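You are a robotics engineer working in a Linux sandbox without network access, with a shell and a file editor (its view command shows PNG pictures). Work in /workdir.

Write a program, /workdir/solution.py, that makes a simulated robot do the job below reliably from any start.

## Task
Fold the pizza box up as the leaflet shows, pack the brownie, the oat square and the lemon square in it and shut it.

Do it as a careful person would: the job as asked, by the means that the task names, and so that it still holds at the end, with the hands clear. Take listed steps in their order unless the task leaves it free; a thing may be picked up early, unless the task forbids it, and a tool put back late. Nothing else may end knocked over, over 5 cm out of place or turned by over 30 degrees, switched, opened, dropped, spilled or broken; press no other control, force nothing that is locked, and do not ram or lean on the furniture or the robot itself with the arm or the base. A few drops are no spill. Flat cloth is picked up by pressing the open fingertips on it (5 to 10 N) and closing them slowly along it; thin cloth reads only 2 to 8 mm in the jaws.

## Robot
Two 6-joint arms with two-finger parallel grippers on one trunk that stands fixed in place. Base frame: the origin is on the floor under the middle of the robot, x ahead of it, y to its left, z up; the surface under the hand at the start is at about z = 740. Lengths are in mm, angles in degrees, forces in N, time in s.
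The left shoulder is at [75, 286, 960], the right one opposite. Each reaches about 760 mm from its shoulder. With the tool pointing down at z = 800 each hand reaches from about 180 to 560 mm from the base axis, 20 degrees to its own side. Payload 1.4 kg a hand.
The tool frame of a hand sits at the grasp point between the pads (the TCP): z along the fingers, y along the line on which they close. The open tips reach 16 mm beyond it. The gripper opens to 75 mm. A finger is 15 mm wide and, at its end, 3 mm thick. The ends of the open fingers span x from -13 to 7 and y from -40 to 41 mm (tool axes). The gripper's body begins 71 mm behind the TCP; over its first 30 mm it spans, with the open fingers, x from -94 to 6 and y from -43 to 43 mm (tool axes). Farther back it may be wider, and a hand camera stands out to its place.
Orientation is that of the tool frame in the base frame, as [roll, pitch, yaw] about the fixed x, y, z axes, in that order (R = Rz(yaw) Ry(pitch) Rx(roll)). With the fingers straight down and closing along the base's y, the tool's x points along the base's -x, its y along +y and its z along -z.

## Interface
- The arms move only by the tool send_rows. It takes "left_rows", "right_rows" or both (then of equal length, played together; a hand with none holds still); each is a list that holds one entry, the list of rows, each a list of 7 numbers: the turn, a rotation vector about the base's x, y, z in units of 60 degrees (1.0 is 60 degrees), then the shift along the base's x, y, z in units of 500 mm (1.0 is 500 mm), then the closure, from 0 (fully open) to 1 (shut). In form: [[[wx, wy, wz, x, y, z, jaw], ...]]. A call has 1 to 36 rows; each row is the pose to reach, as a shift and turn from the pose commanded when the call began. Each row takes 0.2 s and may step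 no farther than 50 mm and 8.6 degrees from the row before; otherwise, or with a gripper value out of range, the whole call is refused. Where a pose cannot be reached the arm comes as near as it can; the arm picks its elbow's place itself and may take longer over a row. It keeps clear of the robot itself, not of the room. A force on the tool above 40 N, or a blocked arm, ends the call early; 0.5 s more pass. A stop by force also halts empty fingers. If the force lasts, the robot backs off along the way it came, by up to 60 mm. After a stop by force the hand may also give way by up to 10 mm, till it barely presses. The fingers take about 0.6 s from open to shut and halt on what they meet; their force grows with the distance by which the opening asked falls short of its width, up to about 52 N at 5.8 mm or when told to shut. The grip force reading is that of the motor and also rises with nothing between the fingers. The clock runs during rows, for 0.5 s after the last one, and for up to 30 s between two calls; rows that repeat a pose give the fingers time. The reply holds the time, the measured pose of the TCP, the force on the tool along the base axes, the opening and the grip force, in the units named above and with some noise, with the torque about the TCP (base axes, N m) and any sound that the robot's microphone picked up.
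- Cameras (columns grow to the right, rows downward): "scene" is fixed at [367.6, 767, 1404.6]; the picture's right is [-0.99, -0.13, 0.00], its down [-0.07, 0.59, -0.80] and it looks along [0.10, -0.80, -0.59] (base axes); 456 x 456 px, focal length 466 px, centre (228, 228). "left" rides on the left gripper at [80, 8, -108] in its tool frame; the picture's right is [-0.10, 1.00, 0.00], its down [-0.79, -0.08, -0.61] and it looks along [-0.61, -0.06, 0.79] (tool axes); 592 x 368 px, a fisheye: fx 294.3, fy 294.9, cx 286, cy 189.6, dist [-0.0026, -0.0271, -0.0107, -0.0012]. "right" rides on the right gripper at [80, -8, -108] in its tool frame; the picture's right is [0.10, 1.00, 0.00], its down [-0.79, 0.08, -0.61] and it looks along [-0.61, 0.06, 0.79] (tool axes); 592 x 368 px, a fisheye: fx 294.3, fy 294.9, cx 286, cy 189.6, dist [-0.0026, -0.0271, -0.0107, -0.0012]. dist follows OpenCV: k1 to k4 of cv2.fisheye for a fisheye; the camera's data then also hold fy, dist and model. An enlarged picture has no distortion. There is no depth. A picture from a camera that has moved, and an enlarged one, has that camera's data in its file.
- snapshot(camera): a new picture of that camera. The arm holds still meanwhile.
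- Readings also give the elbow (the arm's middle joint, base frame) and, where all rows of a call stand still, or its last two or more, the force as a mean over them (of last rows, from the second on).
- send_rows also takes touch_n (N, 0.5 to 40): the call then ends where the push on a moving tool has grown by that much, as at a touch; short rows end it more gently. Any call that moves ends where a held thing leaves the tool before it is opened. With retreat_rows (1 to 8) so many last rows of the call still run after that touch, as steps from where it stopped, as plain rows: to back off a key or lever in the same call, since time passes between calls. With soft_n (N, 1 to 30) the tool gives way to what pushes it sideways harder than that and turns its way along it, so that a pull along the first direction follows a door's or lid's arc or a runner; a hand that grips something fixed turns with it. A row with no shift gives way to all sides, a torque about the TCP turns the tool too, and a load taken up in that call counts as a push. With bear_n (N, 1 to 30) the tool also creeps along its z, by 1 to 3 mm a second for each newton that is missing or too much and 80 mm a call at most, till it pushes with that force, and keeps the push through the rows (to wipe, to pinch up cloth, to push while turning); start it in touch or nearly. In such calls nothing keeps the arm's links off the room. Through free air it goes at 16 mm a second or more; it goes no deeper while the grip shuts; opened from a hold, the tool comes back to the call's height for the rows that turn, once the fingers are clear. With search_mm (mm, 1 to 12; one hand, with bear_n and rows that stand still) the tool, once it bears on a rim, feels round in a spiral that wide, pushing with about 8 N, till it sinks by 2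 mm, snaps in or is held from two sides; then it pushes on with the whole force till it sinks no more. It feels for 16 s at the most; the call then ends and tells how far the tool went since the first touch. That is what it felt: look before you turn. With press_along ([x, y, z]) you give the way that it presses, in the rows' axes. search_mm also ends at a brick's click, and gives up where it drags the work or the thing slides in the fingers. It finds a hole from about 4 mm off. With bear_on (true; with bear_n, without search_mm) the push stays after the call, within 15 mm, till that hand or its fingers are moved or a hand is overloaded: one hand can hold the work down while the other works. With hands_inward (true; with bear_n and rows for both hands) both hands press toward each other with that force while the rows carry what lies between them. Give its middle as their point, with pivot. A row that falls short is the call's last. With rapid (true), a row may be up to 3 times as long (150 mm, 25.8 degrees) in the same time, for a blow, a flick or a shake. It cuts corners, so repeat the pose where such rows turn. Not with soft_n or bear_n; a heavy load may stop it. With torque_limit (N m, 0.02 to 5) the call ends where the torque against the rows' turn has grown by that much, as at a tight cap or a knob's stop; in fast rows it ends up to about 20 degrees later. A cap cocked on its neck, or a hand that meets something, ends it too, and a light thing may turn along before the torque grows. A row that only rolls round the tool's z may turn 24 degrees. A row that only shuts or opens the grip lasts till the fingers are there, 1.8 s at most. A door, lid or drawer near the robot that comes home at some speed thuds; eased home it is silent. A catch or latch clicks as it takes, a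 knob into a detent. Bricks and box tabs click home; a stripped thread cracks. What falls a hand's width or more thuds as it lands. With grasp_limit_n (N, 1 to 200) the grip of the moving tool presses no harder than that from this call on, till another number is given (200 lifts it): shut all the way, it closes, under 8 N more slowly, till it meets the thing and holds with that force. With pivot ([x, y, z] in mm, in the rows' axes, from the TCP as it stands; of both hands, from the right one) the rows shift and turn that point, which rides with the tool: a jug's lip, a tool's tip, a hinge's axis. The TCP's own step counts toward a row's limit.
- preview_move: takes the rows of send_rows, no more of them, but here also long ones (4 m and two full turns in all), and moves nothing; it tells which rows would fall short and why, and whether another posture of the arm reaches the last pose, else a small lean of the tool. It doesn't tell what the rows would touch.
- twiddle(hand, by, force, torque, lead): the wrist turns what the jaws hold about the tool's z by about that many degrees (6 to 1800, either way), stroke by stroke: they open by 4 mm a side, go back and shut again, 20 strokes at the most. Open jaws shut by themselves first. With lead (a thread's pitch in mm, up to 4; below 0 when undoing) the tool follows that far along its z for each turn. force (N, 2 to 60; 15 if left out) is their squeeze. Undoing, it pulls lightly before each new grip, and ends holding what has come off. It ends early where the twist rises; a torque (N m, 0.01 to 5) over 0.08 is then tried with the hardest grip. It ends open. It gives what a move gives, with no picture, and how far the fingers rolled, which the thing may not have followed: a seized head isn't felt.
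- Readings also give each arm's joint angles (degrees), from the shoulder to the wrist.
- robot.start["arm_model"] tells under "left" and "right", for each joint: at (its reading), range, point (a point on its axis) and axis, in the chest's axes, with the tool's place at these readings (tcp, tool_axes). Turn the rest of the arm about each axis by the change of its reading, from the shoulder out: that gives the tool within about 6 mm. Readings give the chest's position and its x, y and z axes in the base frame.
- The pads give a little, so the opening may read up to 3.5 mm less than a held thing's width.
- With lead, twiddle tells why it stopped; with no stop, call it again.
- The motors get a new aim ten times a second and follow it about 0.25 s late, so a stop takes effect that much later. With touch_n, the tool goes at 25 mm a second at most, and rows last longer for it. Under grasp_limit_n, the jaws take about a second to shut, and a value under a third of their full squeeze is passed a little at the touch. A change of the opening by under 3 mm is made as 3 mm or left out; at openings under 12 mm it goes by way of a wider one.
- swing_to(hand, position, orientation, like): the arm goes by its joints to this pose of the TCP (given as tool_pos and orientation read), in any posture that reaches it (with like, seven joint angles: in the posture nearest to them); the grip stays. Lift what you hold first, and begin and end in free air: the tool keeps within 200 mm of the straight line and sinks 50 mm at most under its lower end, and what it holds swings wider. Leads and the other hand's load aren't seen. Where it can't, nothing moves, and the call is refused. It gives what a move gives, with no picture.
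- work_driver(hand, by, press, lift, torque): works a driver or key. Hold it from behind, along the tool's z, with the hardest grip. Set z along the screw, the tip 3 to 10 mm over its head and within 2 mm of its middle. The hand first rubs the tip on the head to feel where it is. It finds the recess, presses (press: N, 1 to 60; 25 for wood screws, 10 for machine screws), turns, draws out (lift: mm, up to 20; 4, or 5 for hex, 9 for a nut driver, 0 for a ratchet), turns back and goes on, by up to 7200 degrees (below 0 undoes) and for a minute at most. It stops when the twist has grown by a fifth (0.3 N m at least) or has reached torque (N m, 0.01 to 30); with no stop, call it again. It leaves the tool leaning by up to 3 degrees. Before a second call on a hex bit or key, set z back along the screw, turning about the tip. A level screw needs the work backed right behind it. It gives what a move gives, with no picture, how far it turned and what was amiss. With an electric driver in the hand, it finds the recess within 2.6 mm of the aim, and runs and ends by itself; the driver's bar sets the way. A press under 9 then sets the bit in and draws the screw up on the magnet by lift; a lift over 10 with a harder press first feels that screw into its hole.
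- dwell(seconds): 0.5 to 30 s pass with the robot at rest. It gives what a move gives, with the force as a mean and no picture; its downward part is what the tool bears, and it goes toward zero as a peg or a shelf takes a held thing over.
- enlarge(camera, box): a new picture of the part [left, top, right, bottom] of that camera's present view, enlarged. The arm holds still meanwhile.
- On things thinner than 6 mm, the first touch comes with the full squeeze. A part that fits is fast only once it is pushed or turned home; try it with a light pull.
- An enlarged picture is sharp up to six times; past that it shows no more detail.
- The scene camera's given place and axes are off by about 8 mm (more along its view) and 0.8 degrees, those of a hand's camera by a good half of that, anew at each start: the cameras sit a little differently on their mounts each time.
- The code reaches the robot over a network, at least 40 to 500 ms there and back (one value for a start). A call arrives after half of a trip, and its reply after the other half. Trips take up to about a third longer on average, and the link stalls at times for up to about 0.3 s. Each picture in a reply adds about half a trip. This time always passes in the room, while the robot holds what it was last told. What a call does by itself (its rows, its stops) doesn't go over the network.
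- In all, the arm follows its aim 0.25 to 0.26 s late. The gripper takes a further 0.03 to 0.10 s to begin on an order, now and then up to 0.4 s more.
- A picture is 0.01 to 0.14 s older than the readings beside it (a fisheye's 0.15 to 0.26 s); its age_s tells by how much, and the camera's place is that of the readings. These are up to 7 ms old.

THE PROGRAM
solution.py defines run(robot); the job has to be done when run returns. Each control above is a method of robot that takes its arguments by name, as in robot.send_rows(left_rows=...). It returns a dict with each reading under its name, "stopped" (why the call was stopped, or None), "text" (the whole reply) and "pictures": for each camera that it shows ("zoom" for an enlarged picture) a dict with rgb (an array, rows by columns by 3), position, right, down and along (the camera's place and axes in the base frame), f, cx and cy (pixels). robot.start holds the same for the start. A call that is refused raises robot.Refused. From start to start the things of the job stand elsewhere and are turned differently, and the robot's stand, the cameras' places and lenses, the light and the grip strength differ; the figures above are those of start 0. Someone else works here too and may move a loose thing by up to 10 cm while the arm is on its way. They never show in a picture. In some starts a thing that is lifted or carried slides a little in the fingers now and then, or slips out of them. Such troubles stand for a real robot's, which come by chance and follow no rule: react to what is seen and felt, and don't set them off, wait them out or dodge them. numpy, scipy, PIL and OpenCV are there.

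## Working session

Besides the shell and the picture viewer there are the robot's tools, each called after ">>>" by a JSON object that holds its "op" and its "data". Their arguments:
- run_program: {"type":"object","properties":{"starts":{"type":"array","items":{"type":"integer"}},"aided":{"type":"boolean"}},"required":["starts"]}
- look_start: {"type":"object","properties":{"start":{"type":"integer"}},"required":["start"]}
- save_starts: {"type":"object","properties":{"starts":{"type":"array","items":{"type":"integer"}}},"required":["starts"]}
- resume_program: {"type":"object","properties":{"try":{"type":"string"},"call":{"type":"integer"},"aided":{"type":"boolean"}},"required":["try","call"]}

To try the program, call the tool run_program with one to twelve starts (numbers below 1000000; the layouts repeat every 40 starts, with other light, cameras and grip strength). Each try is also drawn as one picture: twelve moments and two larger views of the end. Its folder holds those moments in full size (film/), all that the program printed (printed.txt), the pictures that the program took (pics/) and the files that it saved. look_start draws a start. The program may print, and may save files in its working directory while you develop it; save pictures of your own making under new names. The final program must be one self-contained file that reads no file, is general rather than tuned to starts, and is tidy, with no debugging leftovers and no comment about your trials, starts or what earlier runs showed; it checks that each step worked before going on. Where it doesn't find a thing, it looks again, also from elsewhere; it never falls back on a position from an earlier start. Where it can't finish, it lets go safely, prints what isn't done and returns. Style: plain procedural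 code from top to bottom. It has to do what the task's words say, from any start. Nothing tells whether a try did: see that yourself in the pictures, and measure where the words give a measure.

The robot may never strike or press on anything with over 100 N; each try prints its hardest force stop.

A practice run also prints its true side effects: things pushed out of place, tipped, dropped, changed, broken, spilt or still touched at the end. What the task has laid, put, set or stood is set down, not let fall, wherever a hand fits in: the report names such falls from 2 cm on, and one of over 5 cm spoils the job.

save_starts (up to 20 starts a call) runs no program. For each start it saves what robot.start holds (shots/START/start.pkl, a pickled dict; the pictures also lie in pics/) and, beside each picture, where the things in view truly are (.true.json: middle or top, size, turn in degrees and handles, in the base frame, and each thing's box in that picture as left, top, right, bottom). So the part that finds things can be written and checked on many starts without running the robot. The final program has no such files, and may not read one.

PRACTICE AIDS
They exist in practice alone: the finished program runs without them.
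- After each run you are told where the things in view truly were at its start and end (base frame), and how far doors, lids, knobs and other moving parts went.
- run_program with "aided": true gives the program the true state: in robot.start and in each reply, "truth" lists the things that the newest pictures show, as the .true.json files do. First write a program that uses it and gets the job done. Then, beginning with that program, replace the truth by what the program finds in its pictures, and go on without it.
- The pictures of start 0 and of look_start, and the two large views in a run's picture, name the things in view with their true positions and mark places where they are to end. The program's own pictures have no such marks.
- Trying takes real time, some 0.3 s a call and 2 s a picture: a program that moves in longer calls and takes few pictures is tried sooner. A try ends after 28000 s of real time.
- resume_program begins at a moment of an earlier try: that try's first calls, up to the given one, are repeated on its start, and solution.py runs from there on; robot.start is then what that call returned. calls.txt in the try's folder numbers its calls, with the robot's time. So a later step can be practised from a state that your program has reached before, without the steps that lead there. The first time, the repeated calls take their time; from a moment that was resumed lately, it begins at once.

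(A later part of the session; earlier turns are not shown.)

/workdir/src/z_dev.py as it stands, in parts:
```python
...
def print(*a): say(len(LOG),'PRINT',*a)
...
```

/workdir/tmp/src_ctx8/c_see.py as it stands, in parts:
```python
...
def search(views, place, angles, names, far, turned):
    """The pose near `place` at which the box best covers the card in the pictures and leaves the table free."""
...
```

```bash
cd /workdir && cat src/e_fold.py
```

```text
# ---------------------------------------------------------------- shifting the box and holding it down

def on_table(points):
    """How far behind the table's front edge these points of the box are."""
    return from_box(points)[..., 0].min() - S['edge']


def slide(places, low):
    """Poses in the box frame of a hand that slides the box through these places."""
    return [pose(to_box(c + R @ low['p']), S['place'][1].T @ R @ low['R'], low['w'], F=low['F']) for c, R in places]


def raised_sides():
    return [s for s, name in SIDE.items() if S['angles'][name + ' side'] > 50]


def drag_grips():
    """Ways to take hold of the box, each with its drawback: by a side wall, or by pressing on it while it is flat."""
    grips = []
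    for s, y, tilt, spin in product(raised_sides(), (0, -30, 30), (0, 15, -15, 30, -30), (90, 270)):
        angle = S['angles'][SIDE[s] + ' side']
        grips.append((abs(tilt) / 5 + abs(y) / 15, pose([s * (76.5 + 27 * cosd(angle)), y, 1.5 + 27 * sind(angle)],
                      turn(Y_AXIS, s * (90 - angle)) @ leaning(tilt, 0, spin), 0, F=-2 * UP)))
    return grips or [(abs(pitch) / 5 + abs(y - 70) / 15, pose([0, y, 3], turn(UP, spin) @ turn(Y_AXIS, pitch) @ DOWN, 66, F=-12 * UP))
                     for y, pitch, spin in product((20, 70, 170), (0, 20, -20), range(0, 360, 30))]


def drag(target):
    """Slide the box to a place, or part of the way there."""
    here = spot_of(S['place'])
    for part in (1, 0.5, 0.25):
        stops, plans = [placed(*(here + (target - here) * t)) for t in np.linspace(0, part, 4)], []
        for hand, (drawback, grip) in product(HANDS, drag_grips()):
            way = slide(stops, grip)
            above = [shifted(k, -55 * k['R'][:, 2], F=0 * UP, w=max(k['w'], 30)) for k in (way[0], way[-1])]
            score = min(merit(hand, way + above)[0], on_table([k['p'] for k in way]) - 0.4 * grip['w'], 30)
            if score > 0:
                score = min(score, merit(hand, [above[0], way[0]], [SIDE[s] + ' side' for s in raised_sides()])[0])
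            plans.append((score - drawback, hand, way, above))
        score, hand, way, above = best_of(plans)
        if score > 5:
            break
    if score < -5:
        raise Setback('the box cannot be dragged')
    first, last, wide = way[0], way[-1], above[0]['w']
    pull = np.zeros(3) if raised_sides() else 5 * (last['p'] - first['p']) / max(norm(last['p'] - first['p']), 8)
    park(OTHER[hand])
    approach(hand, above[0])
    work(hand, [shifted(first, -10 * first['R'][:, 2], F=0 * UP, w=wide), dict(first, F=0 * UP, w=wide), dict(first, n=5)],
         grasp_limit_n=200)
    if raised_sides() and not 1 < opening(hand) < 7:
        raise Setback('the side wall is not in the jaws')
    work(hand, [dict(k, F=k['F'] + pull) for k in way], step=10, swing=2)
    work(hand, [dict(last, n=2), dict(last, F=0 * UP, w=wide, n=4), above[1]])
    S['place'] = stops[-1]


def free_places(ideal):
    """Where the box is, and where it can be slid without touching anything, nearest to the ideal place first."""
    here, P = spot_of(S['place']), card_points(S['angles'])[::4]
    turns = np.arange(-24, 25, 12) + ideal[2] if raised_sides() else here[2:]
    spots = np.array(list(product(np.arange(-60, 91, 15) + ideal[0], np.arange(-120, 121, 15) + ideal[1], turns)))
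    spots = np.vstack([here, spots[np.abs(spots - here).max(1) > 8]])
    gaps = []
    for t in np.linspace(0, 1, 6):
        at = here + t * (spots - here)
        Q = P[:, :2] @ inverse(turn(UP, at[:, 2]))[:, :2, :2] + at[:, None, :2]
        gaps.append(np.min([Q[..., 0] - 136] + [on_map(distances, Q) + 99 * (TABLE + P[:, 2] > top + 8)
                                                for distances, top in S['things']], (0, 2)))
    free = (np.min(gaps, 0) >= min(gaps[0][0] - 2, 8)) & (gaps[-1] >= 14)
    free[0] = gaps[0][0] > 2 or not free.any()
    cost = norm((spots - ideal) * [1, 0.5, 2.2]) * (np.arange(len(spots)) > 0) - (np.arange(len(spots)) == 0)
    return spots[free][cost[free].argsort()]


def arrange(ideal, planner, *arguments):
    """Plan a step, after sliding the box to a place that suits it, if need be."""
    for enough in (13, 8, 6, 4, 2, None):
        place, plans = S['place'], []
        for spot in free_places(np.array(ideal, float))[:60] if enough else [spot_of(place)]:
            S['place'] = placed(*spot)
            here = norm(spot - spot_of(place)) < 1
            plan = planner(*arguments)
            plans.append((plan[0] + 4 * here, here, spot, plan))
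            if plan[0] > (enough or 0 if here else 17 - len(plans) / 5):
                break
        S['place'] = place
        _, here, spot, plan = best_of(plans)
        if plan[0] < (enough or 0) - 5 and len(plans) > 1:
            here, spot = False, plans[1][2]
        if here and plan[0] > -3:
            return plan[1:]
        if here:
            break
        attempt(drag, spot)
        look()
    raise Unfinished('the arms do not reach the box')


def holds(hand, spots, press, turns=LEANS):
    """Ways to press on the box with shut fingers at one of the spots: score, spot, turn and balls."""
    turns, spots = np.tile(turns, (len(spots), 1, 1)), np.repeat(spots, len(turns), 0)
    c, R = from_box(spots), S['place'][1] @ turns
    Q, margin = backward(hand, c - R @ TIP, R)
    spots, turns, c, Q, margin = (v[(margin > 6) & (c[:, 0] > S['edge'] + 15)] for v in (spots, turns, c, Q, margin))
    B, aimed = balls(hand, Q, 0), aimed_balls(hand, Q, 0, overshoot(hand, Q, c, -press * UP))
    score = np.min([(margin - 3) * 3, room(B) * 2, off_body(hand, aimed) * 2], 0)
    for lift in (0, 25, 50):
        score[score > 10] = np.minimum(score[score > 10], 3 * off_card(B[score > 10] + lift * UP))
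    return [v[score > 10] for v in (score, spots, turns, B, aimed)]


def best_hold(options, other):
    """The hold that keeps best clear of the other arm."""
    score, spots, turns, B, aimed = options
    if other is None or not len(score):
        return -99, None
    gap = np.minimum(apart(B, other), apart(aimed, other)) - 15
    total = np.minimum(np.minimum(score, gap), 36) + 0.02 * (np.minimum(score, 60) + np.minimum(gap, 60))
    return total.max(), pose(spots[total.argmax()], turns[total.argmax()], 0)


def hold_down(hand, hold, press):
    park(OTHER[hand])
    approach(hand, shifted(hold, 65 * UP))
    work(hand, [shifted(hold, 10 * UP), hold, dict(hold, F=-press * UP)], grasp_limit_n=20)


def range_of(name, low, high):
    return [{name: angle} for angle in range(low, high + 1, 2)]


# ---------------------------------------------------------------- sides, wings and the lid's flap

# Each of them: the middle of its crease, its length, the least angle at which it is to rest and the fold that gives it.
FLAPS = {'left side': ((-76.5, 0), 45.4, 81, 168), 'right side': ((76.5, 0), 45.4, 81, 168),
         'left lid wing': ((-72, 215), 37.8, 51, 115), 'right lid wing': ((72, 215), 37.8, 51, 115),
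         'lid flap': ((0, 280.4), 38.1, 89, 173)}


def flap_grip(name, side, pitch, shift):
    """How a hand stands astride a flap: `side` tells which finger is the inner one."""
    inward = -np.array([*PANELS[name][2], 0.0])
    R = np.array([np.cross(inward * side, -UP), inward * side, -UP]).T @ turn(Y_AXIS, pitch)
    return dict(crease=np.array([*FLAPS[name][0], 1.5]) + shift * np.cross(UP, inward), inward=inward,
                length=FLAPS[name][1], side=side, R=R, heel=-4 * np.sign(pitch))


def astride(g, a, z, tilt, span, w, press=0, along=0, finger=1, n=0):
    """The inner fingertip (finger -1: the outer) a inside the crease and z over it; a tilt lifts the outer one."""
    return pose(g['crease'] + a * g['inward'] + z * UP, turn(np.cross(UP, g['inward']), tilt) @ g['R'], w,
                (g['heel'], finger * g['side'] * (span / 2 + 1), 14), along * g['inward'] - press * UP, n)


def ratchet(hand, g, start, slope):
    """With one finger on the crease, take the flap's edge on the other and tilt it up, a little more each time."""
    L = g['length']
    wide = L + 13
    both = astride(g, 6 - wide / 2, 0, -3.4, wide, wide, 18, finger=0)
    approach(hand, astride(g, 7, 60, 6, wide, wide))
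    work(hand, [astride(g, 7, 12, -3.4, wide, wide), dict(both, F=0 * UP, n=2), both], wait=1, grasp_limit_n=20)
    felt = rotvec(S['place'][1].T @ forward(hand, true_joints(hand))[1] @ both['R'].T) @ np.cross(UP, g['inward'])
    level = np.clip(np.degrees(felt), -4, 4) - slope
    work(hand, [astride(g, 7, 1.5, level, wide, wide, 17, 2, n=2), astride(g, 1, 1.5, level, L, L - 1, 17, 1, n=4)], wait=1)
    for tilt in (30, 45, 48)[int(start > 12) + int(start > 20):]:
        work(hand, [astride(g, 2, 1.5, level, L, 0, 17, 2)], wait=5, grasp_limit_n=10)
        span = opening(hand)
        work(hand, [astride(g, 3, 1.5, tilt, span, 0, 17)], swing=5)
        slipped = opening(hand) < max(span - 9, 0.6 * L)
        work(hand, [astride(g, 3, 1.5, tilt, wide, wide, 17, n=3)])
        if slipped or tilt == 48:
            break
        work(hand, [astride(g, 3, 1.5, level, wide, wide, 17)])
    work(hand, [astride(g, 3, 1.5, tilt - 10, wide, wide, 5), astride(g, 15, 10, 10, wide, wide),
                astride(g, 25, 20, 2, 75, 75, n=3), astride(g, 25, 60, 2, 75, 75)])


def stroke_way(g, start, end, top=42, press=17):
    """Fold a raised flap over with the outer finger while the inner one holds the box down; and the way back."""
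    L = g['length']
    a = min(68 - L * cosd(start), L + 11)

    def point(angle, r):
        return np.array([-r * cosd(angle) - 1.5 * sind(angle), r * sind(angle) - 1.5 * cosd(angle)])

    def polar(v):
        return norm(v), np.degrees(np.arctan2(v[1], -v[0]))

    last = min(end, 90 + top)
    (d0, e0), (d1, e1) = polar(point(start, L) - [a, 1.5]), polar(point(last, L) - [a, 1.5])
    first_depth, last_depth = d0 * sind(e0 - 2), max(8, d1 * sind(e1 - top))
    way = [astride(g, a, 55, 2, 75, 75), astride(g, a, 10, 2, 75, 75), astride(g, a, 1.5, 2, 75, 75, n=2),
           astride(g, a, 1.5, 2, 75, 75, press)]
    for t in np.linspace(0, 1, int((last - start) / 6) + 1):
        d, e = polar(point(start + t * (last - start), L) - [a, 1.5])
        depth = first_depth + t * (last_depth - first_depth)
        w, tilt = np.sqrt(d * d - depth * depth) - 1, min(top, e - np.degrees(np.arcsin(depth / d)))
        way.append(astride(g, a, 1.5, tilt, w, w, press, 3))
    for i, angle in enumerate(np.linspace(last, end, int((end - last) / 4) + 1)[1:]):
        tip = point(angle, L - last_depth)
        d, e = polar(tip - [a, 3])
        w, tilt = d - 2, min(top, e)
        way.append(astride(g, *tip, tilt, w, w, min(22, press + (angle - last) / 1.5), 7 * (180 - angle) / 45, -1, 1 if i else 3))
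    back = [astride(g, a, 1.5, b, v, v, 12, n=1) for b, v in np.linspace([tilt, w], [top, 75], 7)]
    return way, ([astride(g, a, 1.5, tilt, w, w, 12)] + back[1:]
                 + [astride(g, a, 1.5, top, 75, 75), astride(g, a, 45, top - 10, 75, 75)])


def stroke(hand, g, start, end):
    way, back = stroke_way(g, start, end)
    approach(hand, way[0])
    work(hand, way[1:], wait=1, swing=3, grasp_limit_n=30)
    work(hand, back)


def plan_flap(name):
    plans, (L, _, end) = [(-99,)], FLAPS[name][1:]
    for pitch, shift, side in product((0, 12, -12, 24, -24), (0, -14, 14, -27, 27), (1, -1)):
        oddity = abs(pitch) / 3 + abs(shift) / 9
        if 24 - oddity > best_of(plans)[0]:
            g = flap_grip(name, side, pitch, shift)
            way, back = stroke_way(g, 70, end)
            way = [astride(g, 7, 60, 6, L + 13, L + 13), astride(g, 7, 1.5, -5, L + 13, L + 13, 17),
                   astride(g, 3, 1.5, 48, L, L, 17)] + way[::-4] + back[-3::2]
            for hand in HANDS:
                score = min(merit(hand, way, descendants([name]))[0], on_table([k['p'] for k in way]) - 15, 24)
                plans.append((score - oddity, hand, g))
    return best_of(plans)


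def fold_flap(name, ideal):
    """Fold a flap beyond its angle, in stages, until it springs back to that angle."""
    (least, end), slopes = FLAPS[name][2:], [3.8, 3.2, 4.6, 5.5]
    for _ in range(14):
        hand, g = arrange(ideal, plan_flap, name)
        start = S['angles'][name]
        park(OTHER[hand])
        if start < 30:
            attempt(ratchet, hand, g, start, slopes[0])
            slopes = slopes[1:] + slopes[:1]
        elif start < 66 and end > 140:
            attempt(stroke, hand, g, start, 115 if start < 50 else 140)
        elif attempt(stroke, hand, g, start, end):
            end = min(end + 3, 177)
        look([range_of(name, -4, 110)], slant=25 * (start < 30))
        if S['angles'][name] > least:
            return
    raise Unfinished('the %s does not stay folded' % name)


# ---------------------------------------------------------------- the ears

def ear_name(sx, sy):
    return SIDE[sx] + (' front ear' if sy < 0 else ' back ear')


def ear_way(sx, sy, pitch, end, z=22):
    """Sweep an ear round with the inner finger and pinch it against its side wall; and the way back."""
    R, depth, start = leaning(pitch, 0, 90), 43 - z, S['angles'][ear_name(sx, sy)] - 16
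    edge = 7 + depth * np.tan(np.radians(max(pitch, 0))) if sy > 0 else 6 + (depth - 2) * np.tan(np.radians(41 - pitch))
    lean = cosd(S['angles'][SIDE[sx] + ' side'])
    wall = 76.5 + 30 * lean

    def at(e, up=0):
        r = np.interp(e, [90, 150], [35, 43])
        inner = wall - r * sind(e) + 1.5 * cosd(e) + 5 * np.clip(3 * cosd(e), 0, 1)
        w = max(wall + 1.5 + np.interp(e, [110, 130, 150], [22, 7, 0]) - inner, 13)
        push = np.interp(e, [start + 16, start + 50, 125, 150], [0, 1, 1, 0]) * np.array([-sx * cosd(e), -sy * sind(e), 0])
        y = 78.25 + r * cosd(e) + 1.5 * sind(e) + edge * np.clip(e / 45, 0, 1)
        return pose([sx * (inner + w / 2), sy * y, z + (2.5 + r * lean) * max(sind(e), 0) + up], R, w, F=push)

    start = min(start - 8 * (start < 0), 55)
    sweep = [at(start, 45), at(start)] + [at(e) for e in np.arange(end, start, -8)[::-1]]
    return sweep, [dict(k, F=np.zeros(3)) for k in [at(e) for e in (150, 135, 120, 105, 90, 68)] + [at(68, 45)]]


def plan_ear(sx, sy):
    spots = [(x, y, 3) for x in (-45, 0, 45) for y in (-112, -45, 0, 45, 112) if np.hypot(x - 60 * sx, y - 78 * sy) > 90]
    plans = [(-99,)]
    for hand in HANDS:
        own = [(*merit(hand, ear_way(sx, sy, pitch, 166)[0][::2]), pitch) for pitch in (0, 12, 24)]
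        if best_of(own)[0] > best_of(plans)[0]:
            options = holds(OTHER[hand], spots, 15)
            for score, B, pitch in own:
                clear, hold = best_hold(options, B)
                plans.append((min(min(score, 36) - (pitch / 10 if sy > 0 else abs(pitch - 14) / 4), clear), hand, pitch, hold))
    return best_of(plans)


def sweep_ear(sx, sy, end, hand, pitch, hold):
    hold_down(OTHER[hand], hold, 15)
    sweep, back = ear_way(sx, sy, pitch, end)
    approach(hand, sweep[0])
    work(hand, sweep[1:-5], grasp_limit_n=200)
    work(hand, sweep[-5:], wait=1)
    work(hand, back)
    park(hand)
    lift_off(OTHER[hand])


def fold_ear(sx, sy, ideal):
    name = ear_name(sx, sy)
    for end in (166, 168, 170, 172, 172):
        attempt(sweep_ear, sx, sy, end, *arrange(ideal, plan_ear, sx, sy))
        look([range_of(name, -20, 110), range_of(SIDE[sx] + ' side', 60, 94), range_of(name, -20, 110)])
        if S['angles'][name] > 82:
            return
    raise Unfinished('the %s does not stay folded' % name)


# ---------------------------------------------------------------- the front wall

FRONT = [{'front wall': a, 'wall top': 0.42 * b, 'inner wall': 0.58 * b}
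         for a in range(0, 77, 4) for b in range(0, 131, 10) if b < 3 * a + 5]
FRONT.append({name: LATCHED[name] for name in FRONT[0]})


def tip_way(sx, lean, cam, angle=45):
    """Clamp a side wall, tip the tray onto its front strip, so that the table bends that, and set it down."""
    R = leaning(-lean, 0, 90 * cam)
    grip, hinge = np.array([78 * sx, -15, 14]), np.array([0, -81.6, 0])

    def at(a, press):
        return pose(hinge + turn(X_AXIS, a) @ (grip - hinge), turn(X_AXIS, a) @ R, 0, F=-press * UP)

    up = [at(a, 4) for a in np.linspace(0, angle, 7)[1:]]
    return ([pose(grip + 65 * UP, R, 45), pose(grip, R, 45), pose(grip, R, 0, n=5)], up,
            up[-2::-1] + [at(0, 0), pose(grip, R, 35, n=3), pose(grip + 65 * UP, R, 35)])


def plan_tip():
    plans = []
    for hand, sx, lean, cam in product(HANDS, SIDE, (5, 15, 25), (1, -1)):
        ways = tip_way(sx, lean, cam)
        score = min(merit(hand, ways[0] + ways[1])[0], on_table([0, -115, 0]), 30)
        plans.append((score - abs(lean - 15) / 5 - 4 * (cam < 0), hand, ways))
    return best_of(plans)


def tip_tray(hand, ways):
    park(OTHER[hand])
    approach(hand, ways[0][0])
    work(hand, ways[0][1:], grasp_limit_n=200)
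    if not 1 < opening(hand) < 6:
        raise Setback('the side wall is not in the jaws')
    work(hand, ways[1], swing=4)
    work(hand, ways[2], swing=4)


def strip_point(front, top, r):
    """(y, z) on the outer face of the inner wall, r from its crease, with the front wall and the top folded so far."""
    def along(a):
        return np.array([-cosd(a), sind(a)])

    return [-81.6, 1.5] + 47 * along(front) + 6.7 * along(front + top / 2) + r * along(front + top) + 1.5 * along(front + top - 90)


def roll_way(pitch, x):
    """For the right hand: raise the front strip, push it up and over the ears, and fold the inner wall down."""
    R, front = leaning(0, pitch), S['angles']['front wall']
    top = S['angles']['wall top'] + S['angles']['inner wall']

    def at(y, z, w, finger, F=(0, 0), n=0, tilt=0):
        return pose([x, y, z], turn(X_AXIS, tilt) @ R, w, (4, -finger * w / 2, 14), (0, *F), n)

    def against(a, b):
        return strip_point(a, b, 46) - [0, 14] if a + b < 90 else strip_point(a, b, 32)

    rise = []
    if front < 32:
        y, z = against(front, top)
        rise = [at(y - 12, z + 55, 70, -1), at(y - 12, max(z, 4), 70, -1), at(y, max(z, 4), 70, -1, (2.5, 0))]
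        for a in np.linspace(front, 86, 9)[1:]:
            rise.append(at(*against(a, top + 0.35 * (a - front)), np.interp(a, [25, 60], [70, 45]), -1,
                           (np.interp(a, [20, 90], [3, 3.5]), np.interp(a, [20, 70], [1.5, 0]))))
        rise += [at(*against(65, 18), 45, -1), at(*against(42, 6), 45, -1), at(*against(42, 6) + [0, 55], 45, -1)]
        front, top = 42, 6
    if front + top < 128:
        last = max(top, 34)
        over = [at(*against(front, top) + [-14, 55], 4, 1, n=4), at(*against(front, top) + [-14, 0], 4, 1)]
        over += [at(*against(front + t * (89 - front), top + t * (last - top)) - [5, 0], w, 1, (f, 0))
                 for t, w, f in ((0.27, 8, 1), (0.54, 24, 2), (0.79, 40, 2.5), (1, 56, 3))]
        over += [at(*strip_point(88, b, 32) - [4 * cosd(b), 0], 62, 1, np.array([cosd(b), -sind(b)]) * (2.5 + b / 18))
                 for b in np.linspace(last, 98, 6)[1:]]
    else:
        y, z = strip_point(front, 0, -13)
        over = [at(y - 14, z + 70, 70, -1, tilt=35), at(y - 14, z, 70, -1, tilt=35)]
        over += [at(*strip_point(a, 0, -13), 66, -1, ((a - front) / 7, 0), tilt=35) for a in np.linspace(front, 88, 4)]
        over += [at(-84, 42, 46, -1, (5, 0), tilt=30), at(-84, 42, 46, -1, (4, 0), tilt=14)]
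    down = [at(*strip_point(90, b, 32), min(w, over[-1]['w']), 1, (-g, -f), 2) for b, w, g, f in
            ((110, 62, 2, 8), (124, 56, 3, 8), (136, 42, 2, 8), (148, 30, 0, 7), (160, 21, 0, 5), (172, 14, 0, 4), (180, 8, 0, 3))]
    return rise, over, down


def plan_roll():
    plans = [(-99,)]
    for s, hand in SIDE.items():
        own = []
        for pitch, x in product((10, 22, 35), (10, 35)):
            ways = [sided(s, way) for way in roll_way(pitch, x)]
            own.append((*merit(hand, sum(ways, [])), ways, (35 - pitch) / 10 + (35 - x) / 20))
        if best_of(own)[0] > best_of(plans)[0]:
            floor = holds(OTHER[hand], [(x * s, y, 3) for x in (-35, -20, 0, 20) for y in (10, 30, 50)], 20)
            wall = holds(OTHER[hand], [(-48 * s, -75.5, 66)], 30, LEANS[(abs(LEANS[:, 0, 1]) > 0.8) & (LEANS[:, 2, 2] < -0.85)])
            for score, B, ways, oddity in own:
                if score > 0:
                    (clear, hold), (free, seat) = best_hold(floor, B[-18::2]), best_hold(wall, B[-1:])
                    plans.append((min(score, clear, free + 4, 30) - oddity, hand, ways, hold, seat))
    return best_of(plans)


def roll_over(hand, ways, hold, seat):
    """Roll the inner wall over the ears, pinch the double wall and press it down till its tabs click home."""
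    holder, (rise, over, down) = OTHER[hand], ways
    hold_down(holder, hold, 20)
    approach(hand, (rise + over)[0])
    work(hand, (rise + over)[1:], grasp_limit_n=200)
    work(hand, down)
    work(hand, [dict(down[-1], w=0, n=6)], grasp_limit_n=8)
    lift_off(holder)
    if not 7 < opening(hand) < 14:
        raise Setback('the inner wall is not down')
    travel(holder, on_box([shifted(seat, 30 * UP)])[0])
    seat = shifted(seat, -14 * UP)
    with suppress(Setback):
        work(holder, [seat] + [dict(seat, F=-press * UP, n=3) for press in (8, 15, 21, 27)], wait=3)
    lift_off(holder, 50)
    park(holder)
    lift_off(hand, w=35)


def fold_front(ideal):
    clicks, seated = S['clicks'], 0
    for _ in range(7):
        if S['angles']['front wall'] < 9:
            attempt(tip_tray, *arrange(ideal, plan_tip))
        else:
            seated += attempt(roll_over, *arrange(ideal, plan_roll))
        if S['clicks'] >= clicks + 2:
            S['angles'].update(LATCHED)
            return look()
        look([FRONT], slant=25)
        if seated > 1 and S['angles']['inner wall'] == LATCHED['inner wall']:
            return
    raise Unfinished('the front wall does not lock')
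```

```bash
cd /workdir && cat src/z_dev.py src/g_run.py src/d_look.py
```

```text
# ---- dev only
import pickle,time,traceback
np.set_printoptions(precision=1,suppress=True,linewidth=170)
TMAX=9999;LOG=[];OUT=[];TRUTH={};RESUME=None;FIX=True;SEEN={};VIEWS=[];FIRST=0;LAST=99;NOW=[0];MARK=[]
def say(*a):
    OUT.append(' '.join(str(x) for x in a));open('out.txt','a').write(OUT[-1]+'\n')
def print(*a): say(len(LOG),'PRINT',*a)
def note(r):
    TRUTH.update({t['name'].replace('pizza box ',''):t for t in r.get('truth',[])})
class Spy:
    def __init__(s,r): s.r=r;s.start=r.start;s.Refused=r.Refused
    def __getattr__(s,n):
        def f(**k):
            if LOG and LOG[-1][2] is None: LOG[-1][2]=state()
            r=getattr(s.r,n)(**k);q=dict(r)
            if r.get('pictures'): q['pictures']={c:dict(p,rgb=cv2.imencode('.png',p['rgb'])[1]) for c,p in r['pictures'].items()}
            LOG.append([n,q,None]);note(r)
            lines=[l for l in r['text'].split('\n') if l and not l.startswith(('left_','right_','chest','time','left joints','right joints','stops so'))]
            if n in('send_rows','swing_to') and lines: say('!!',len(LOG),' '.join(lines)[:170])
            return r
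        return f
def state(): return dict({k:(type(v)(v) if isinstance(v,(dict,list)) else v) for k,v in S.items() if k not in('robot','things','reply')},step=NOW[0])
def true_angles(): return {n:t['now'] for n,t in TRUTH.items() if 'now' in t}
def ab(n): return ''.join(w[0] for w in n.split())
def tr():
    b=TRUTH.get('pizza box')
    if not b: return ''
    return f"{b['centre'][0]:.0f},{b['centre'][1]:.0f},{b['yaw']:.0f}"+(f" t{b['tilt']:.0f} " if b.get('tilt') else ' ')+' '.join(ab(n)+f"{a:.0f}" for n,a in sorted(true_angles().items()) if (abs(a-SEEN.get(n,0))>1.5) and not SEEN.update({n:a}))
fm=lambda v:','.join(f'{x:.0f}' for x in v)
def rep(tag,*hs):
    t=''
    for h in hs:
        p,R=forward(h,true_joints(h));g,GR=forward(h,S[h]['aim']);off=S[h]['off'];BR=S['place'][1]
        t+=f" {h[0]} {fm(to_box(g+GR@off))} e{fm((p+R@off-g-GR@off)@BR)} F{fm(pushing(h)@BR)} w{opening(h):.1f}"
    say(len(LOG),str(tag)+t,'|',tr())
def true_spot():
    b=TRUTH['pizza box'];return np.array([*b['centre'][:2],b['yaw']])+S.get('gauge',0)
def wrap(name):
    def deco(f):
        old=globals()[name];globals()[name]=lambda *a,**k:f(old,*a,**k)
    return deco
@wrap('follow')
def _(old,*a,**k):
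    if LOG: LOG[-1][2]=state()
    old(*a,**k)
@wrap('move_hands')
def _(old,ways,*a,**k):
    old(ways,*a,**k);rep('  .',*ways)
@wrap('snapshot')
def _(old,hand):
    v=old(hand);v['call']=len(LOG);return v
@wrap('locate')
def _(old,view,choices=()):
    VIEWS.append(dict(kind='locate',call=view['call'],state=state(),choices=choices,truth=dict(TRUTH)))
    place,angles,q=old(view,choices)
    if not TRUTH: say(len(LOG),'look',view['hand'][0],f'q{q:.2f}',fm(spot_of(place)),' '.join(f'{ab(n)}{angles[n]:.0f}' for o in choices for n in o[0]));return place,angles,q
    d=spot_of(place)-true_spot();T=true_angles();asked=[n for o in choices for n in o[0]]
    bad=norm(d[:2])>7 or abs(d[2])>3 or q<=.5 or any(abs(angles[n]-T.get(n,0))>(5 if n not in('wall top','inner wall') else 12) for n in asked)
    say(len(LOG),'look'+' BAD'*int(bad),view['hand'][0],f'q{q:.2f} d{fm(d)}',' '.join(f'{ab(n)}{angles[n]:.0f}/{T.get(n,0):.0f}' for n in PANELS if n in asked or abs(angles[n]-T.get(n,0))>5),'|',tr())
    if FIX:
        if bad: place,q=placed(*true_spot()),1
        angles={n:T.get(n,0) if bad or abs(a-T.get(n,0))>6 else a for n,a in angles.items()}
        if T.get('inner wall',0)>80 and T.get('wall top',0)>74 and T['front wall']>86: angles.update(LATCHED)
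    return place,angles,q
@wrap('approach')
def _(old,hand,k):
    before=S['place'];st=None
    try: old(hand,k);verdict='ok'
    except Setback as e:
        if 'moved' not in str(e): raise
        verdict='moved'
    VIEWS.append(dict(kind='glance',call=len(LOG),state=dict(state(),place=before),truth=dict(TRUTH)))
    if not TRUTH: 
        say(len(LOG),'glance',hand[0],verdict,fm(spot_of(S['place'])-spot_of(before)))
    else:
        d=spot_of(S['place'])-true_spot();say(len(LOG),'glance',hand[0],verdict,'before',fm(spot_of(before)-true_spot()),'after',fm(d))
        if FIX:
            if norm(spot_of(before)-true_spot())<14 and norm(d)>7: S['place']=before
            verdict='moved' if norm(spot_of(before)-true_spot())>14 else 'ok'
    if verdict=='moved': raise Setback('the box has moved')
@wrap('map_table')
def _(old,views):
    old(views)
    if TRUTH: S['gauge']=spot_of(S['place'])-true_spot()
    say(len(LOG),'survey',[int(100*v['quality']) for v in views],'gauge',S.get('gauge'),'edge',S['edge'],TRUTH.get('carbon cartridge',{}).get('centre',[0])[0]-164,fm(spot_of(S['place'])))
    cv2.imwrite('map.png',np.dstack([np.clip(d*4,0,255) for d,_ in S['things'][:3]]).astype('u1')[::-1,::-1])
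@wrap('arrange')
def _(old,ideal,planner,*a):
    t=time.process_time();sc=[]
    def pl(*a):
        p=planner(*a);sc.append(p[0]);return p
    if LOG: MARK.append(len(LOG))
    if S['reply']['time']>TMAX: raise Unfinished('dev time limit')
    say(len(LOG),'=>',planner.__name__,*[x for x in a if not hasattr(x,'shape')])
    p=old(ideal,pl,*a);say(len(LOG),'planned',p[0] if isinstance(p[0],str) else 'both',f'score {sc[-1]:.0f} n{len(sc)} cpu{time.process_time()-t:.0f} t{S["reply"]["time"]:.0f}',fm(spot_of(S['place'])));return p
@wrap('drag')
def _(old,target):
    say(len(LOG),'drag',fm(spot_of(S['place'])),'->',fm(target));old(target)
def true_cakes():
    C=[(np.array([*TRUTH[n]['centre'][:2],TRUTH[n]['foot_top_z'][1]])+[*S['gauge'][:2],0],TRUTH[n]['yaw']) for n in('brownie','oat square','lemon square')]
    return sorted([c for c in C if abs(to_box(c[0])[:2]).max()>80],key=lambda c:norm(c[0]-S['place'][0]))
if 'cakes_in' not in globals():
    def cakes_in(views): return true_cakes()
    def cake_at(view,p): return min(norm(c[0]-p) for c in true_cakes())<14
@wrap('views_on')
def _(old,*a):
    V=old(*a);VIEWS.append(dict(kind='cakes',calls=[v['call'] for v in V],state=state(),truth=dict(TRUTH)));return V
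@wrap('cake_at')
def _(old,view,p):
    VIEWS.append(dict(kind='cake',call=view['call'],at=p,state=state(),truth=dict(TRUTH)));return old(view,p)
def main():
    for n,(name,step) in enumerate(STEPS):
        if FIRST<=n<=LAST:
            NOW[0]=n;say(len(LOG),'=====',name,f'cpu{time.process_time():.0f}');step();dump()
    recover()
    for hand in HANDS: attempt(park,hand)
def stamp(r): return (r['time'],tuple(r['left_tool_pos']),tuple(r['right_tool_pos'])) if 'time' in r else r.get('stamp') or tuple(np.r_[[np.r_[p['position'],p['along']] for p in r.get('pictures',{}).values()]].ravel().round(4))
def dump():
    pickle.dump([stamp(x[1]) for x in LOG],open('times.pkl','wb'))
    if LOG: LOG[-1][2]=state()
    pickle.dump(LOG,open('log.pkl','wb'));pickle.dump(VIEWS,open('views.pkl','wb'))
    pickle.dump({k:v for k,v in S.items() if k!='robot'},open('state.pkl','wb'))
def run(robot):
    global FIRST,RESUME
    open('out.txt','w').close()
    S.update(robot=Spy(robot), reply=robot.start, errors={hand: ERRORS for hand in HANDS}, things=[],clicks=0,margin=6,angles={name: 0 for name in PANELS}, place=placed(360, 130, -90))
    if robot.start.get('time',1)>0:
        import glob,os
        for d in sorted(glob.glob('/workdir/runs/*/times.pkl'))[::-1]:
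            hit=[i+1 for i,k in enumerate(pickle.load(open(d,'rb'))) if k==stamp(robot.start)]
            if hit: RESUME=(d.split('/')[-2],hit[0]);break
        say('resume',RESUME)
    if RESUME:
        d=f'/workdir/runs/{RESUME[0]}/';L=pickle.load(open(d+'log.pkl','rb'))[:RESUME[1]];S.update(pickle.load(open(d+'state.pkl','rb')))
        for t,r,st in L:
            LOG.append([t,dict({k:v for k,v in r.items() if k!='pictures'},stamp=stamp(r)),st]);note(r)
            if 'left_tool_pos' in r: S['reply']=r
        S.update(st);FIRST=FIRST or S.pop('step')
    else:
        note(robot.start)
        for hand in HANDS: take_over(hand,75)
    try: main()
    except Exception as e: say(traceback.format_exc()[-700:])
    finally: say(len(LOG),'end',f't{S["reply"]["time"]:.0f} cpu{time.process_time():.0f}',tr());dump()
# ---------------------------------------------------------------- the job

def station(x, nearest, farthest=1000, sideways=(60, 150)):
    """A good place for the box: about x ahead of the robot, and within these distances of the table's edge."""
    return np.clip(x, S['edge'] + nearest, S['edge'] + farthest), np.clip(S['place'][0][1], *sideways), -90


def fold_sides():
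    for name in SIDE.values():
        fold_flap(name + ' side', station(400, 140, 235))


def fold_ears():
    for sy, sx in product(SIDE, SIDE):
        fold_ear(sx, sy, station(400, 140, 235))


def fold_front_wall():
    fold_front(station(400, 140, sideways=(100, 150)))


def fold_lid_flaps():
    for name in ('lid flap', 'right lid wing', 'left lid wing'):
        fold_flap(name, station(255, -20, sideways=(130, 250)))


STEPS = [('finding the box', survey), ('folding the sides up', fold_sides), ('folding the ears in', fold_ears),
         ('locking the front wall', fold_front_wall), ("creasing the lid's wings and flap", fold_lid_flaps),
         ('raising the back wall and the lid', lambda: raise_lid(station(365, 100))),
         ('packing the cakes', lambda: pack_cakes(station(365, 100))),
         ('shutting the lid', lambda: shut_lid(station(315, 65, sideways=(0, 60))))]


def run(robot):
    S.update(robot=robot, reply=robot.start, errors={hand: ERRORS for hand in HANDS}, things=[], clicks=0, margin=6,
             angles={name: 0 for name in PANELS}, place=placed(360, 130, -90))
    for hand in HANDS:
        take_over(hand, 75)
    for n, (_, step) in enumerate(STEPS):
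        try:
            step()
        except Unfinished as reason:
            print('Stopped because %s. Not done: %s.' % (reason, ', '.join(name for name, _ in STEPS[n:])))
            break
    recover()
    for hand in HANDS:
        attempt(park, hand)
# ---------------------------------------------------------------- looking round

LEANS = np.array([turn(UP, a) @ turn(Y_AXIS, lean) @ turn(UP, spin - a) @ DOWN for lean in (0, 15, 28, 40, 50)
                  for a in (range(0, 360, 30) if lean else [0]) for spin in range(0, 360, 30)])
GAZE = np.array([-0.37, 0, 0.929])  # in the tool frame: the middle of what the camera sees past the fingers
GRID = np.dstack([*(np.mgrid[:MAP_SHAPE[0], :MAP_SHAPE[1]] * CELL + MAP_CORNER[:, None, None]), np.full(MAP_SHAPE, TABLE)])


def snapshot(hand):
    return view_of(hand, call('snapshot', camera=hand)['pictures'][hand])


def viewpoints(hand, target, distance, points):
    """Safe poses that aim the camera at a target: joint angles, slant of the gaze and which points it sees."""
    lens, (c, C) = S['cameras'][hand]
    eye = target - distance * LEANS @ GAZE
    Q, margin = backward(hand, eye - LEANS @ c, LEANS)
    R, eye, Q = LEANS[margin > 5], eye[margin > 5], Q[margin > 5]
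    B = balls(hand, Q, 75)
    safe = np.min([room(B), off_card(B), off_body(hand, aimed_balls(hand, Q, 75)), apart(B, arm_now(OTHER[hand])) - 12], 0) > 18
    R, eye, Q = R[safe], eye[safe, None], Q[safe]
    U = project(lens, (eye, R @ C), points)
    across, row = abs(U[..., 0] - 286), U[..., 1]
    free = (row < 145) | ((across < 55) & (row < 265)) | (across > row - 60)
    return Q, np.degrees(np.arccos(-(R @ GAZE)[:, 2])), in_picture(U) & free & ~behind_chest(eye, points)


def go_and_see(hand, q):
    p, R = forward(hand, q)
    travel(hand, pose(p + R @ TIP, R, 75), wait=2)
    return snapshot(hand)


def rim_points(names):
    frames = panel_frames(S['angles'])
    return from_box(np.vstack([np.c_[RIMS[name][::2, :2], 0 * RIMS[name][::2, 0]] @ frames[name][0].T + frames[name][1]
                               for name in names]))


def look(choices=(), names=('floor',), slant=0, only=None):
    """Find the box anew, with these panels in view; from other places too, if the first picture is not clear."""
    names, tried = descendants([name for options in choices for name in options[0]]) or names, []
    hand = only or min(HANDS, key=lambda hand: norm(fingertips(hand) - S['place'][0]))
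    for n in range(6):
        if not only:
            hand = OTHER[hand] if n in (2, 4) else hand
            attempt(park, OTHER[hand])
        wanted = rim_points(names)
        points, target = np.vstack([wanted, rim_points(PANELS)]), (wanted.min(0) + wanted.max(0)) / 2
        Q, slants, seen = (np.concatenate(part) for part in zip(
            *[viewpoints(hand, target, distance + 25 * n, points) for distance in (250, 310)]))
        if not len(Q):
            continue
        score = (seen[:, :len(wanted)].mean(1) + 0.6 * seen[:, len(wanted):].mean(1) - 0.008 * abs(slants - slant)
                 - 0.12 * abs(Q - S[hand]['aim']).max(1) - sum(norm(Q - q) < 0.6 for q in tried))
        tried.append(Q[score.argmax()])
        try:
            place, angles, quality = locate(go_and_see(hand, tried[-1]), choices)
        except Setback:
            recover()
            continue
        if quality > 0.5:
            moved = norm(place[0] - S['place'][0]) > 45
            S['place'], S['angles'] = place, angles
            if not moved:
                return
    raise Unfinished('the box cannot be seen')


def approach(hand, waypoint):
    """Go to a waypoint over the box, and check from there that the box still lies where it did."""
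    travel(hand, on_box([waypoint])[0], wait=1)
    view = snapshot(hand)
    place, _, agreeing, quality = fit(view, S['place'], S['angles'], PANELS, reaches=(6, 3, 2.5), shift=2)
    if quality < 0.25 and len(agreeing['U']) / max(quality, 1e-3) > 70:
        raise Setback('the box has moved')
    if quality > 0.5:
        S['place'] = placed(*spot_of(place))


def distances(taken):
    return cv2.distanceTransform((~taken).astype('u1'), cv2.DIST_L2, 5) * CELL


def under_box(margin):
    return cKDTree(from_box(card_points(S['angles']))[:, :2]).query(
        GRID[..., :2], distance_upper_bound=margin)[0] < margin


def map_table(views):
    """Map the table's front edge and what stands on it: low to the right of the box, higher to the left and behind."""
    seen, green, P = np.zeros(MAP_SHAPE), np.zeros(MAP_SHAPE), GRID.reshape(-1, 3)
    for view in views:
        eye = camera(view)
        U = project(view['lens'], eye, P)
        visible = in_picture(U) & (norm(P - eye[0]) < 750)
        visible[visible] = ~behind_arms(view['arms'], eye[0], P[visible])
        seen += visible.reshape(MAP_SHAPE)
        green += (visible & (sample(view['table'], U) > 0.7)).reshape(MAP_SHAPE)
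    green = cv2.morphologyEx((green > 0.3 * seen).astype('u1'), cv2.MORPH_OPEN, np.ones((4, 4))) > 0
    x, y = GRID[..., 0], GRID[..., 1] - S['place'][0][1]
    columns = green.any(0) & (abs(y[0]) < 420)
    S['edge'] = np.percentile(x[green.argmax(0), 0][columns], 30) - CELL / 2
    taken = ~green & ~under_box(11) & (x > S['edge'] + 25)
    taken = cv2.morphologyEx(taken.astype('u1'), cv2.MORPH_OPEN, np.ones((4, 4))) > 0
    S['things'] = [(distances(taken), 772), (distances(taken & (y > 0)), 845),
                   (distances(taken & (y > 60) & (x > S['edge'] + 390)), 940), (distances(taken & (x > S['edge'] + 520)), 1000)]


def survey_poses(hand, dice):
    """Poses, as unlike each other as can be, from which the camera sees much of the flat blank."""
    points, options = rim_points(PANELS), []
    for _ in range(8):
        target = from_box([dice.uniform(-60, 60) - 25 * SIGN[hand], dice.uniform(-70, 230), 0])
        Q, slants, seen = viewpoints(hand, target, dice.uniform(230, 330), points)
        options.append(Q[(seen.mean(1) > 0.5) & (slants < 48)])
    options, chosen, route = np.vstack(options), [S[hand]['aim']], [S[hand]['aim']]
    for _ in range(10):
        chosen.append(options[norm((options[:, None] - chosen) * [2, 2, 2, 1, 1.3, 0.8]).min(1).argmax()])
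    chosen = chosen[1:]
    while chosen:
        route.append(chosen.pop(int(abs(np.array(chosen) - route[-1]).max(1).argmin())))
    return route[1:]


def match_blank(view, far, slack):
    place = search([view], S['place'], S['angles'], PANELS, far, 0.4 * far) if far else S['place']
    _, _, view['edges'], view['quality'] = fit(view, place, S['angles'], PANELS, slack=slack, reaches=(20, 12, 7, 4, 2.5))


def survey():
    """Find the flat blank, calibrate both arms on pictures of it and map the table."""
    views = [view_of(hand, S['robot'].start['pictures'][hand]) for hand in HANDS]
    S['cameras'] = {view['hand']: (view['lens'], view['mount']) for view in views}
    dice = np.random.default_rng(0)
    for _ in range(3):
        S['place'] = search(views[-4:], S['place'], S['angles'], PANELS, 200, 60)
        unknown = ~under_box(45)
        S['things'] = [(distances(unknown & (GRID[..., 1] < S['place'][0][1])), 790),
                       (distances(unknown & (GRID[..., 1] > S['place'][0][1])), 850),
                       (distances(unknown & (GRID[..., 0] > np.where(GRID[..., 1] > S['place'][0][1], 520, 660))), 1000)]
        views = []
        for hand in HANDS:
            attempt(park, OTHER[hand])
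            for q in survey_poses(hand, dice):
                attempt(lambda: views.append(go_and_see(hand, q)))
        attempt(lambda: views.append(go_and_see('right', backward('right', np.array([370, -200, 985]), DOWN)[0])))
        for far, slack in ((54, 20), (0, 5)):
            for view in views:
                match_blank(view, far, slack)
            good = [view for view in views if view['quality'] > 0.55]
            S['place'], S['errors'] = calibrate(good)
        sound = [view['hand'] for view in good if np.std(misfit(
            view, camera(view), S['place'], panel_frames({}), view['edges'])) < 2.5]
        if min(sound.count(hand) for hand in HANDS) >= 8:
            for hand in HANDS:
                S[hand]['aim'] = true_joints(hand)
            map_table(views)
            return
        S['errors'] = {hand: ERRORS for hand in HANDS}
    raise Unfinished('the flat box cannot be found')
```

```bash
cd /workdir && awk -v a=55 -v b=95 '{n=($1=="!!")?$2:$1} n>=a&&n<=b' runs/060_start36/out.txt | cut -c1-200; cat dev/env.py; ls runs/060_start36 runs/060_start36/film | head -40
```

```text
55   . l -74,0,3 e-4,1,-0 F0,0,-15 w58.9 | 371,233,-98 
56   . l -75,0,3 e-4,3,0 F3,-0,-18 w45.9 | 372,234,-98 
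57   . l -73,0,3 e-1,1,-2 F2,1,-13 w42.5 | 372,233,-98 ls60
58   . l -73,0,3 e-1,3,-0 F-1,-0,-18 w57.6 | 372,233,-98 ls27
59   . l -74,0,3 e-7,2,1 F1,0,-16 w58.5 | 372,233,-98 ls22
60   . l -75,0,3 e-4,5,1 F3,-0,-19 w42.0 | 372,234,-98 
61   . l -73,0,3 e-1,1,-2 F1,0,-14 w38.7 | 372,234,-98 ls76
62   . l -73,0,3 e-1,3,-0 F-1,-0,-18 w57.9 | 372,234,-98 ls37
63   . l -52,0,62 e-2,2,-0 F-0,0,4 w74.8 | 371,231,-97 
65 look l q0.89 d-1,0,-1 ls38/37 | 371,231,-97 
65 => plan_flap left side
65 planned left score 24 n1 cpu0 t150 372,231,-98
67 glance l ok before -1,0,-1 after 1,1,-0
68   . l -44,0,3 e-6,3,1 F5,0,-14 w38.6 | 372,209,-96 ls72
69   . l -44,0,47 e-1,0,-2 F0,-1,-0 w75.0 | 372,209,-96 ls38
71 look l q0.88 d-2,0,-0 ls39/38 | 372,209,-96 
71 => plan_flap left side
71 planned left score 24 n1 cpu0 t170 372,208,-96
73 glance l ok before -2,0,-0 after 1,1,-0
74   . l -44,0,3 e-5,0,2 F5,0,-14 w38.7 | 372,185,-96 ls68
75   . l -44,0,47 e-0,-1,-1 F0,-1,-0 w74.5 | 372,185,-96 ls38
77 look BAD l q0.76 d-2,4,-0 ls43/38 | 372,185,-96 
77 => plan_flap left side
77 planned left score 24 n1 cpu0 t190 373,184,-96
79 glance l ok before 0,0,0 after 1,1,0
!! 80 stopped in row 24 (left hand): the force on the tool passed its limit at 40 N (the readings are from after the stop); the commanded pose is now the measured one
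80 PRINT Setback: stopped in row 24 (left hand): the force on the tool passed its limit at 40 N (the readings are from after the stop); the commanded pose is now the measured one
81   . l -77,-4,87 e-1,4,-2 F1,-0,4 w73.8 | 373,172,-94 
85 look l q0.88 d-3,1,-0 ls38/37 | 373,172,-94 
85 => plan_flap left side
85 planned left score 24 n1 cpu0 t209 372,173,-94
87 glance l ok before -3,1,-0 after 1,2,-0
88   . l -44,0,3 e-8,-1,1 F6,0,-14 w38.1 | 374,153,-93 ls72
89   . l -44,0,47 e-1,2,-1 F-0,-1,-2 w75.0 | 374,152,-93 ls38
91 look l q0.88 d-2,2,-0 ls39/38 | 374,152,-93 
91 => plan_flap left side
91 planned left score 24 n1 cpu0 t230 373,153,-93
93 glance l ok before -2,2,-0 after 1,3,0
94   . l -44,0,3 e-12,-2,-1 F7,0,-12 w38.9 | 377,137,-91 ls74
95   . l -44,0,47 e-1,-1,0 F-0,-0,-1 w75.0 | 377,136,-91 ls39
import pickle,glob,sys,time,numpy as np
exec(''.join(open(f).read() for f in sorted(glob.glob('/workdir/src/[a-y]_*.py'))))
np.set_printoptions(precision=1,suppress=True,linewidth=170)
fm=lambda v:','.join(f'{x:.0f}' for x in v)
def ab(n): return ''.join(w[0] for w in n.split())
def rundir(n): return sorted(glob.glob('/workdir/runs/%s*'%n))[-1]
def loadrun(n): return pickle.load(open(rundir(n)+'/log.pkl','rb'))
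def pic_view(LOG,n):
    """view of the snapshot that was call n"""
    r=LOG[n-1][1];h=list(r['pictures'])[0];p=dict(r['pictures'][h]);p['rgb']=cv2.imdecode(p['rgb'],1)
    S['reply']=[x[1] for x in LOG[:n] if 'left_tool_pos' in x[1]][-1];v=view_of(h,p);v['rgb']=p['rgb'];return v
def truth_of(r): return {t['name'].replace('pizza box ',''):t for t in r.get('truth',[])}
runs/060_start36:
calls.txt
film
film.png
log.pkl
map.png
out.txt
pics
printed.txt
solution.py
state.pkl
times.pkl
views.pkl

runs/060_start36/film:
00_0s.png
01_31s.png
02_55s.png
03_82s.png
04_127s.png
05_150s.png
06_196s.png
07_235s.png
08_295s.png
09_374s.png
10_447s.png
11_527s.png
```

```bash
cd /workdir && cat > dev/strokes.py <<'E'
import sys,re,glob
for run in sys.argv[1:]:
  for d in sorted(glob.glob(f'runs/{run}_start*')):
    L=open(d+'/out.txt').read().split('\n');out=[]
    for i,l in enumerate(L):
        m=re.search(r'look.* (ls|rs|lf|rlw|llw)(-?\d+)/(-?\d+)',l)
        if m and 'plan_flap' in ' '.join(x for x in L[max(0,i-25):i] if '=>' in x)[-40:]: out.append(m[1]+m[3])
        if l.startswith('!!') and 'force' in l: out.append('!')
    print(d[5:],' '.join(out))
E
python3 dev/strokes.py 058 059 060
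```

```text
058_start0 
058_start27 ls37 ls55 ls74 ls82 ls86 ls89 rs0 rs3 rs3 rs34 rs53 rs75 rs83 rs87 lf9 lf38 rlw6 rlw37 rlw54 rlw74 rlw93 llw9 llw35 llw36 llw48 llw74 llw93
058_start34 ls32 ls49 ls43 ls60 ! ls60 ls55 ls77 ls84 ls87 ls90 rs35 rs38 rs56 rs75 ! rs75 ! rs75 ! rs76 rs83 rs86
058_start9 ls0 ls6
059_start0 ls8 ls38 ls57 ls74 ls80 rs3 ! rs38 rs52 rs57 rs71 rs81
059_start13 ls37 ! ls44 ls56 ls75 ls83 rs11 rs42 ! rs46 ! rs46 ! rs47 rs58 rs75 rs83
059_start24 ls10 ls40 ls57 ls74 ls82 rs0 rs4 rs35 ! rs35 ! rs35 ! rs40 rs59 rs75 rs83 ! lf0 lf3 lf24 lf28 lf48 lf68 lf95 rlw0 rlw0 rlw0 rlw0 rlw0 rlw0 rlw0 rlw0 rlw0 rlw0 rlw0 rlw0 rlw0 rlw0
059_start27 ls8 ! ls16 ! ls17 ls40 ls54 ls75 ls83 rs3 rs35 ! rs36 rs56 rs75 rs83
059_start34 ls37 ls40 ls54 ls74 ! ls74 ls83 rs35 rs55 rs74 ! rs74 rs82
059_start39 ls9 ls38 ls56 ls76 ls83 rs34 rs51 rs76
059_start6 ls10 ls36 ls53 ls74 ls82 rs35 rs38 rs57 rs76 rs84 lf7 lf40 lf42 lf52 lf74 lf94 rlw10 rlw40 rlw45 rlw53 llw9 llw41 llw53
059_start9 ls0 ls10 ls37 ls52 ls72 ls82 rs9 rs37 rs53 rs75 rs82
060_start1 ls35 ls37 ls37 ls54 ls76 ls84 rs6 rs35 rs35 rs36 rs38 ! rs38 rs38 ! rs38 ! rs39 rs56 ! rs58 rs77 rs84
060_start10 ls0 ls4 ls36 ls37 ls39 ! ls42 ls56 ls76 ls85 rs38 rs56 rs76 rs86
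060_start15 ls8 ls39 ls58 ls77 ls84 rs35 rs55 rs76 ! rs81
060_start20 ls36 ls58 ls76 ls85 rs38 ! rs38 ! rs38 ! rs38 rs59 rs77 rs85
060_start24 ls8 ls37 ls59 ls76 ls86 rs4 rs37 rs53 rs76 rs83
060_start3 ls38 ls56 ls77 ls86 rs10 rs37 rs38 rs38 rs39 rs56 rs78 rs87
060_start31 ls9 ls36 ls55 ls76 ls86 rs35 rs36 ! rs38 ! rs44 rs57 rs76 rs80 rs84
060_start36 ls37 ls38 ls38 ! ls37 ls38 ls39 ls39 ls39 ls39 ls39 ls39 ls39 ls40 ls40
060_start38 ls35 ! ls37 ls56 ls75 ls82 ls85 rs0 rs0 rs10 rs38 ! rs41 ! rs41 rs60 rs77 rs82 rs85
```

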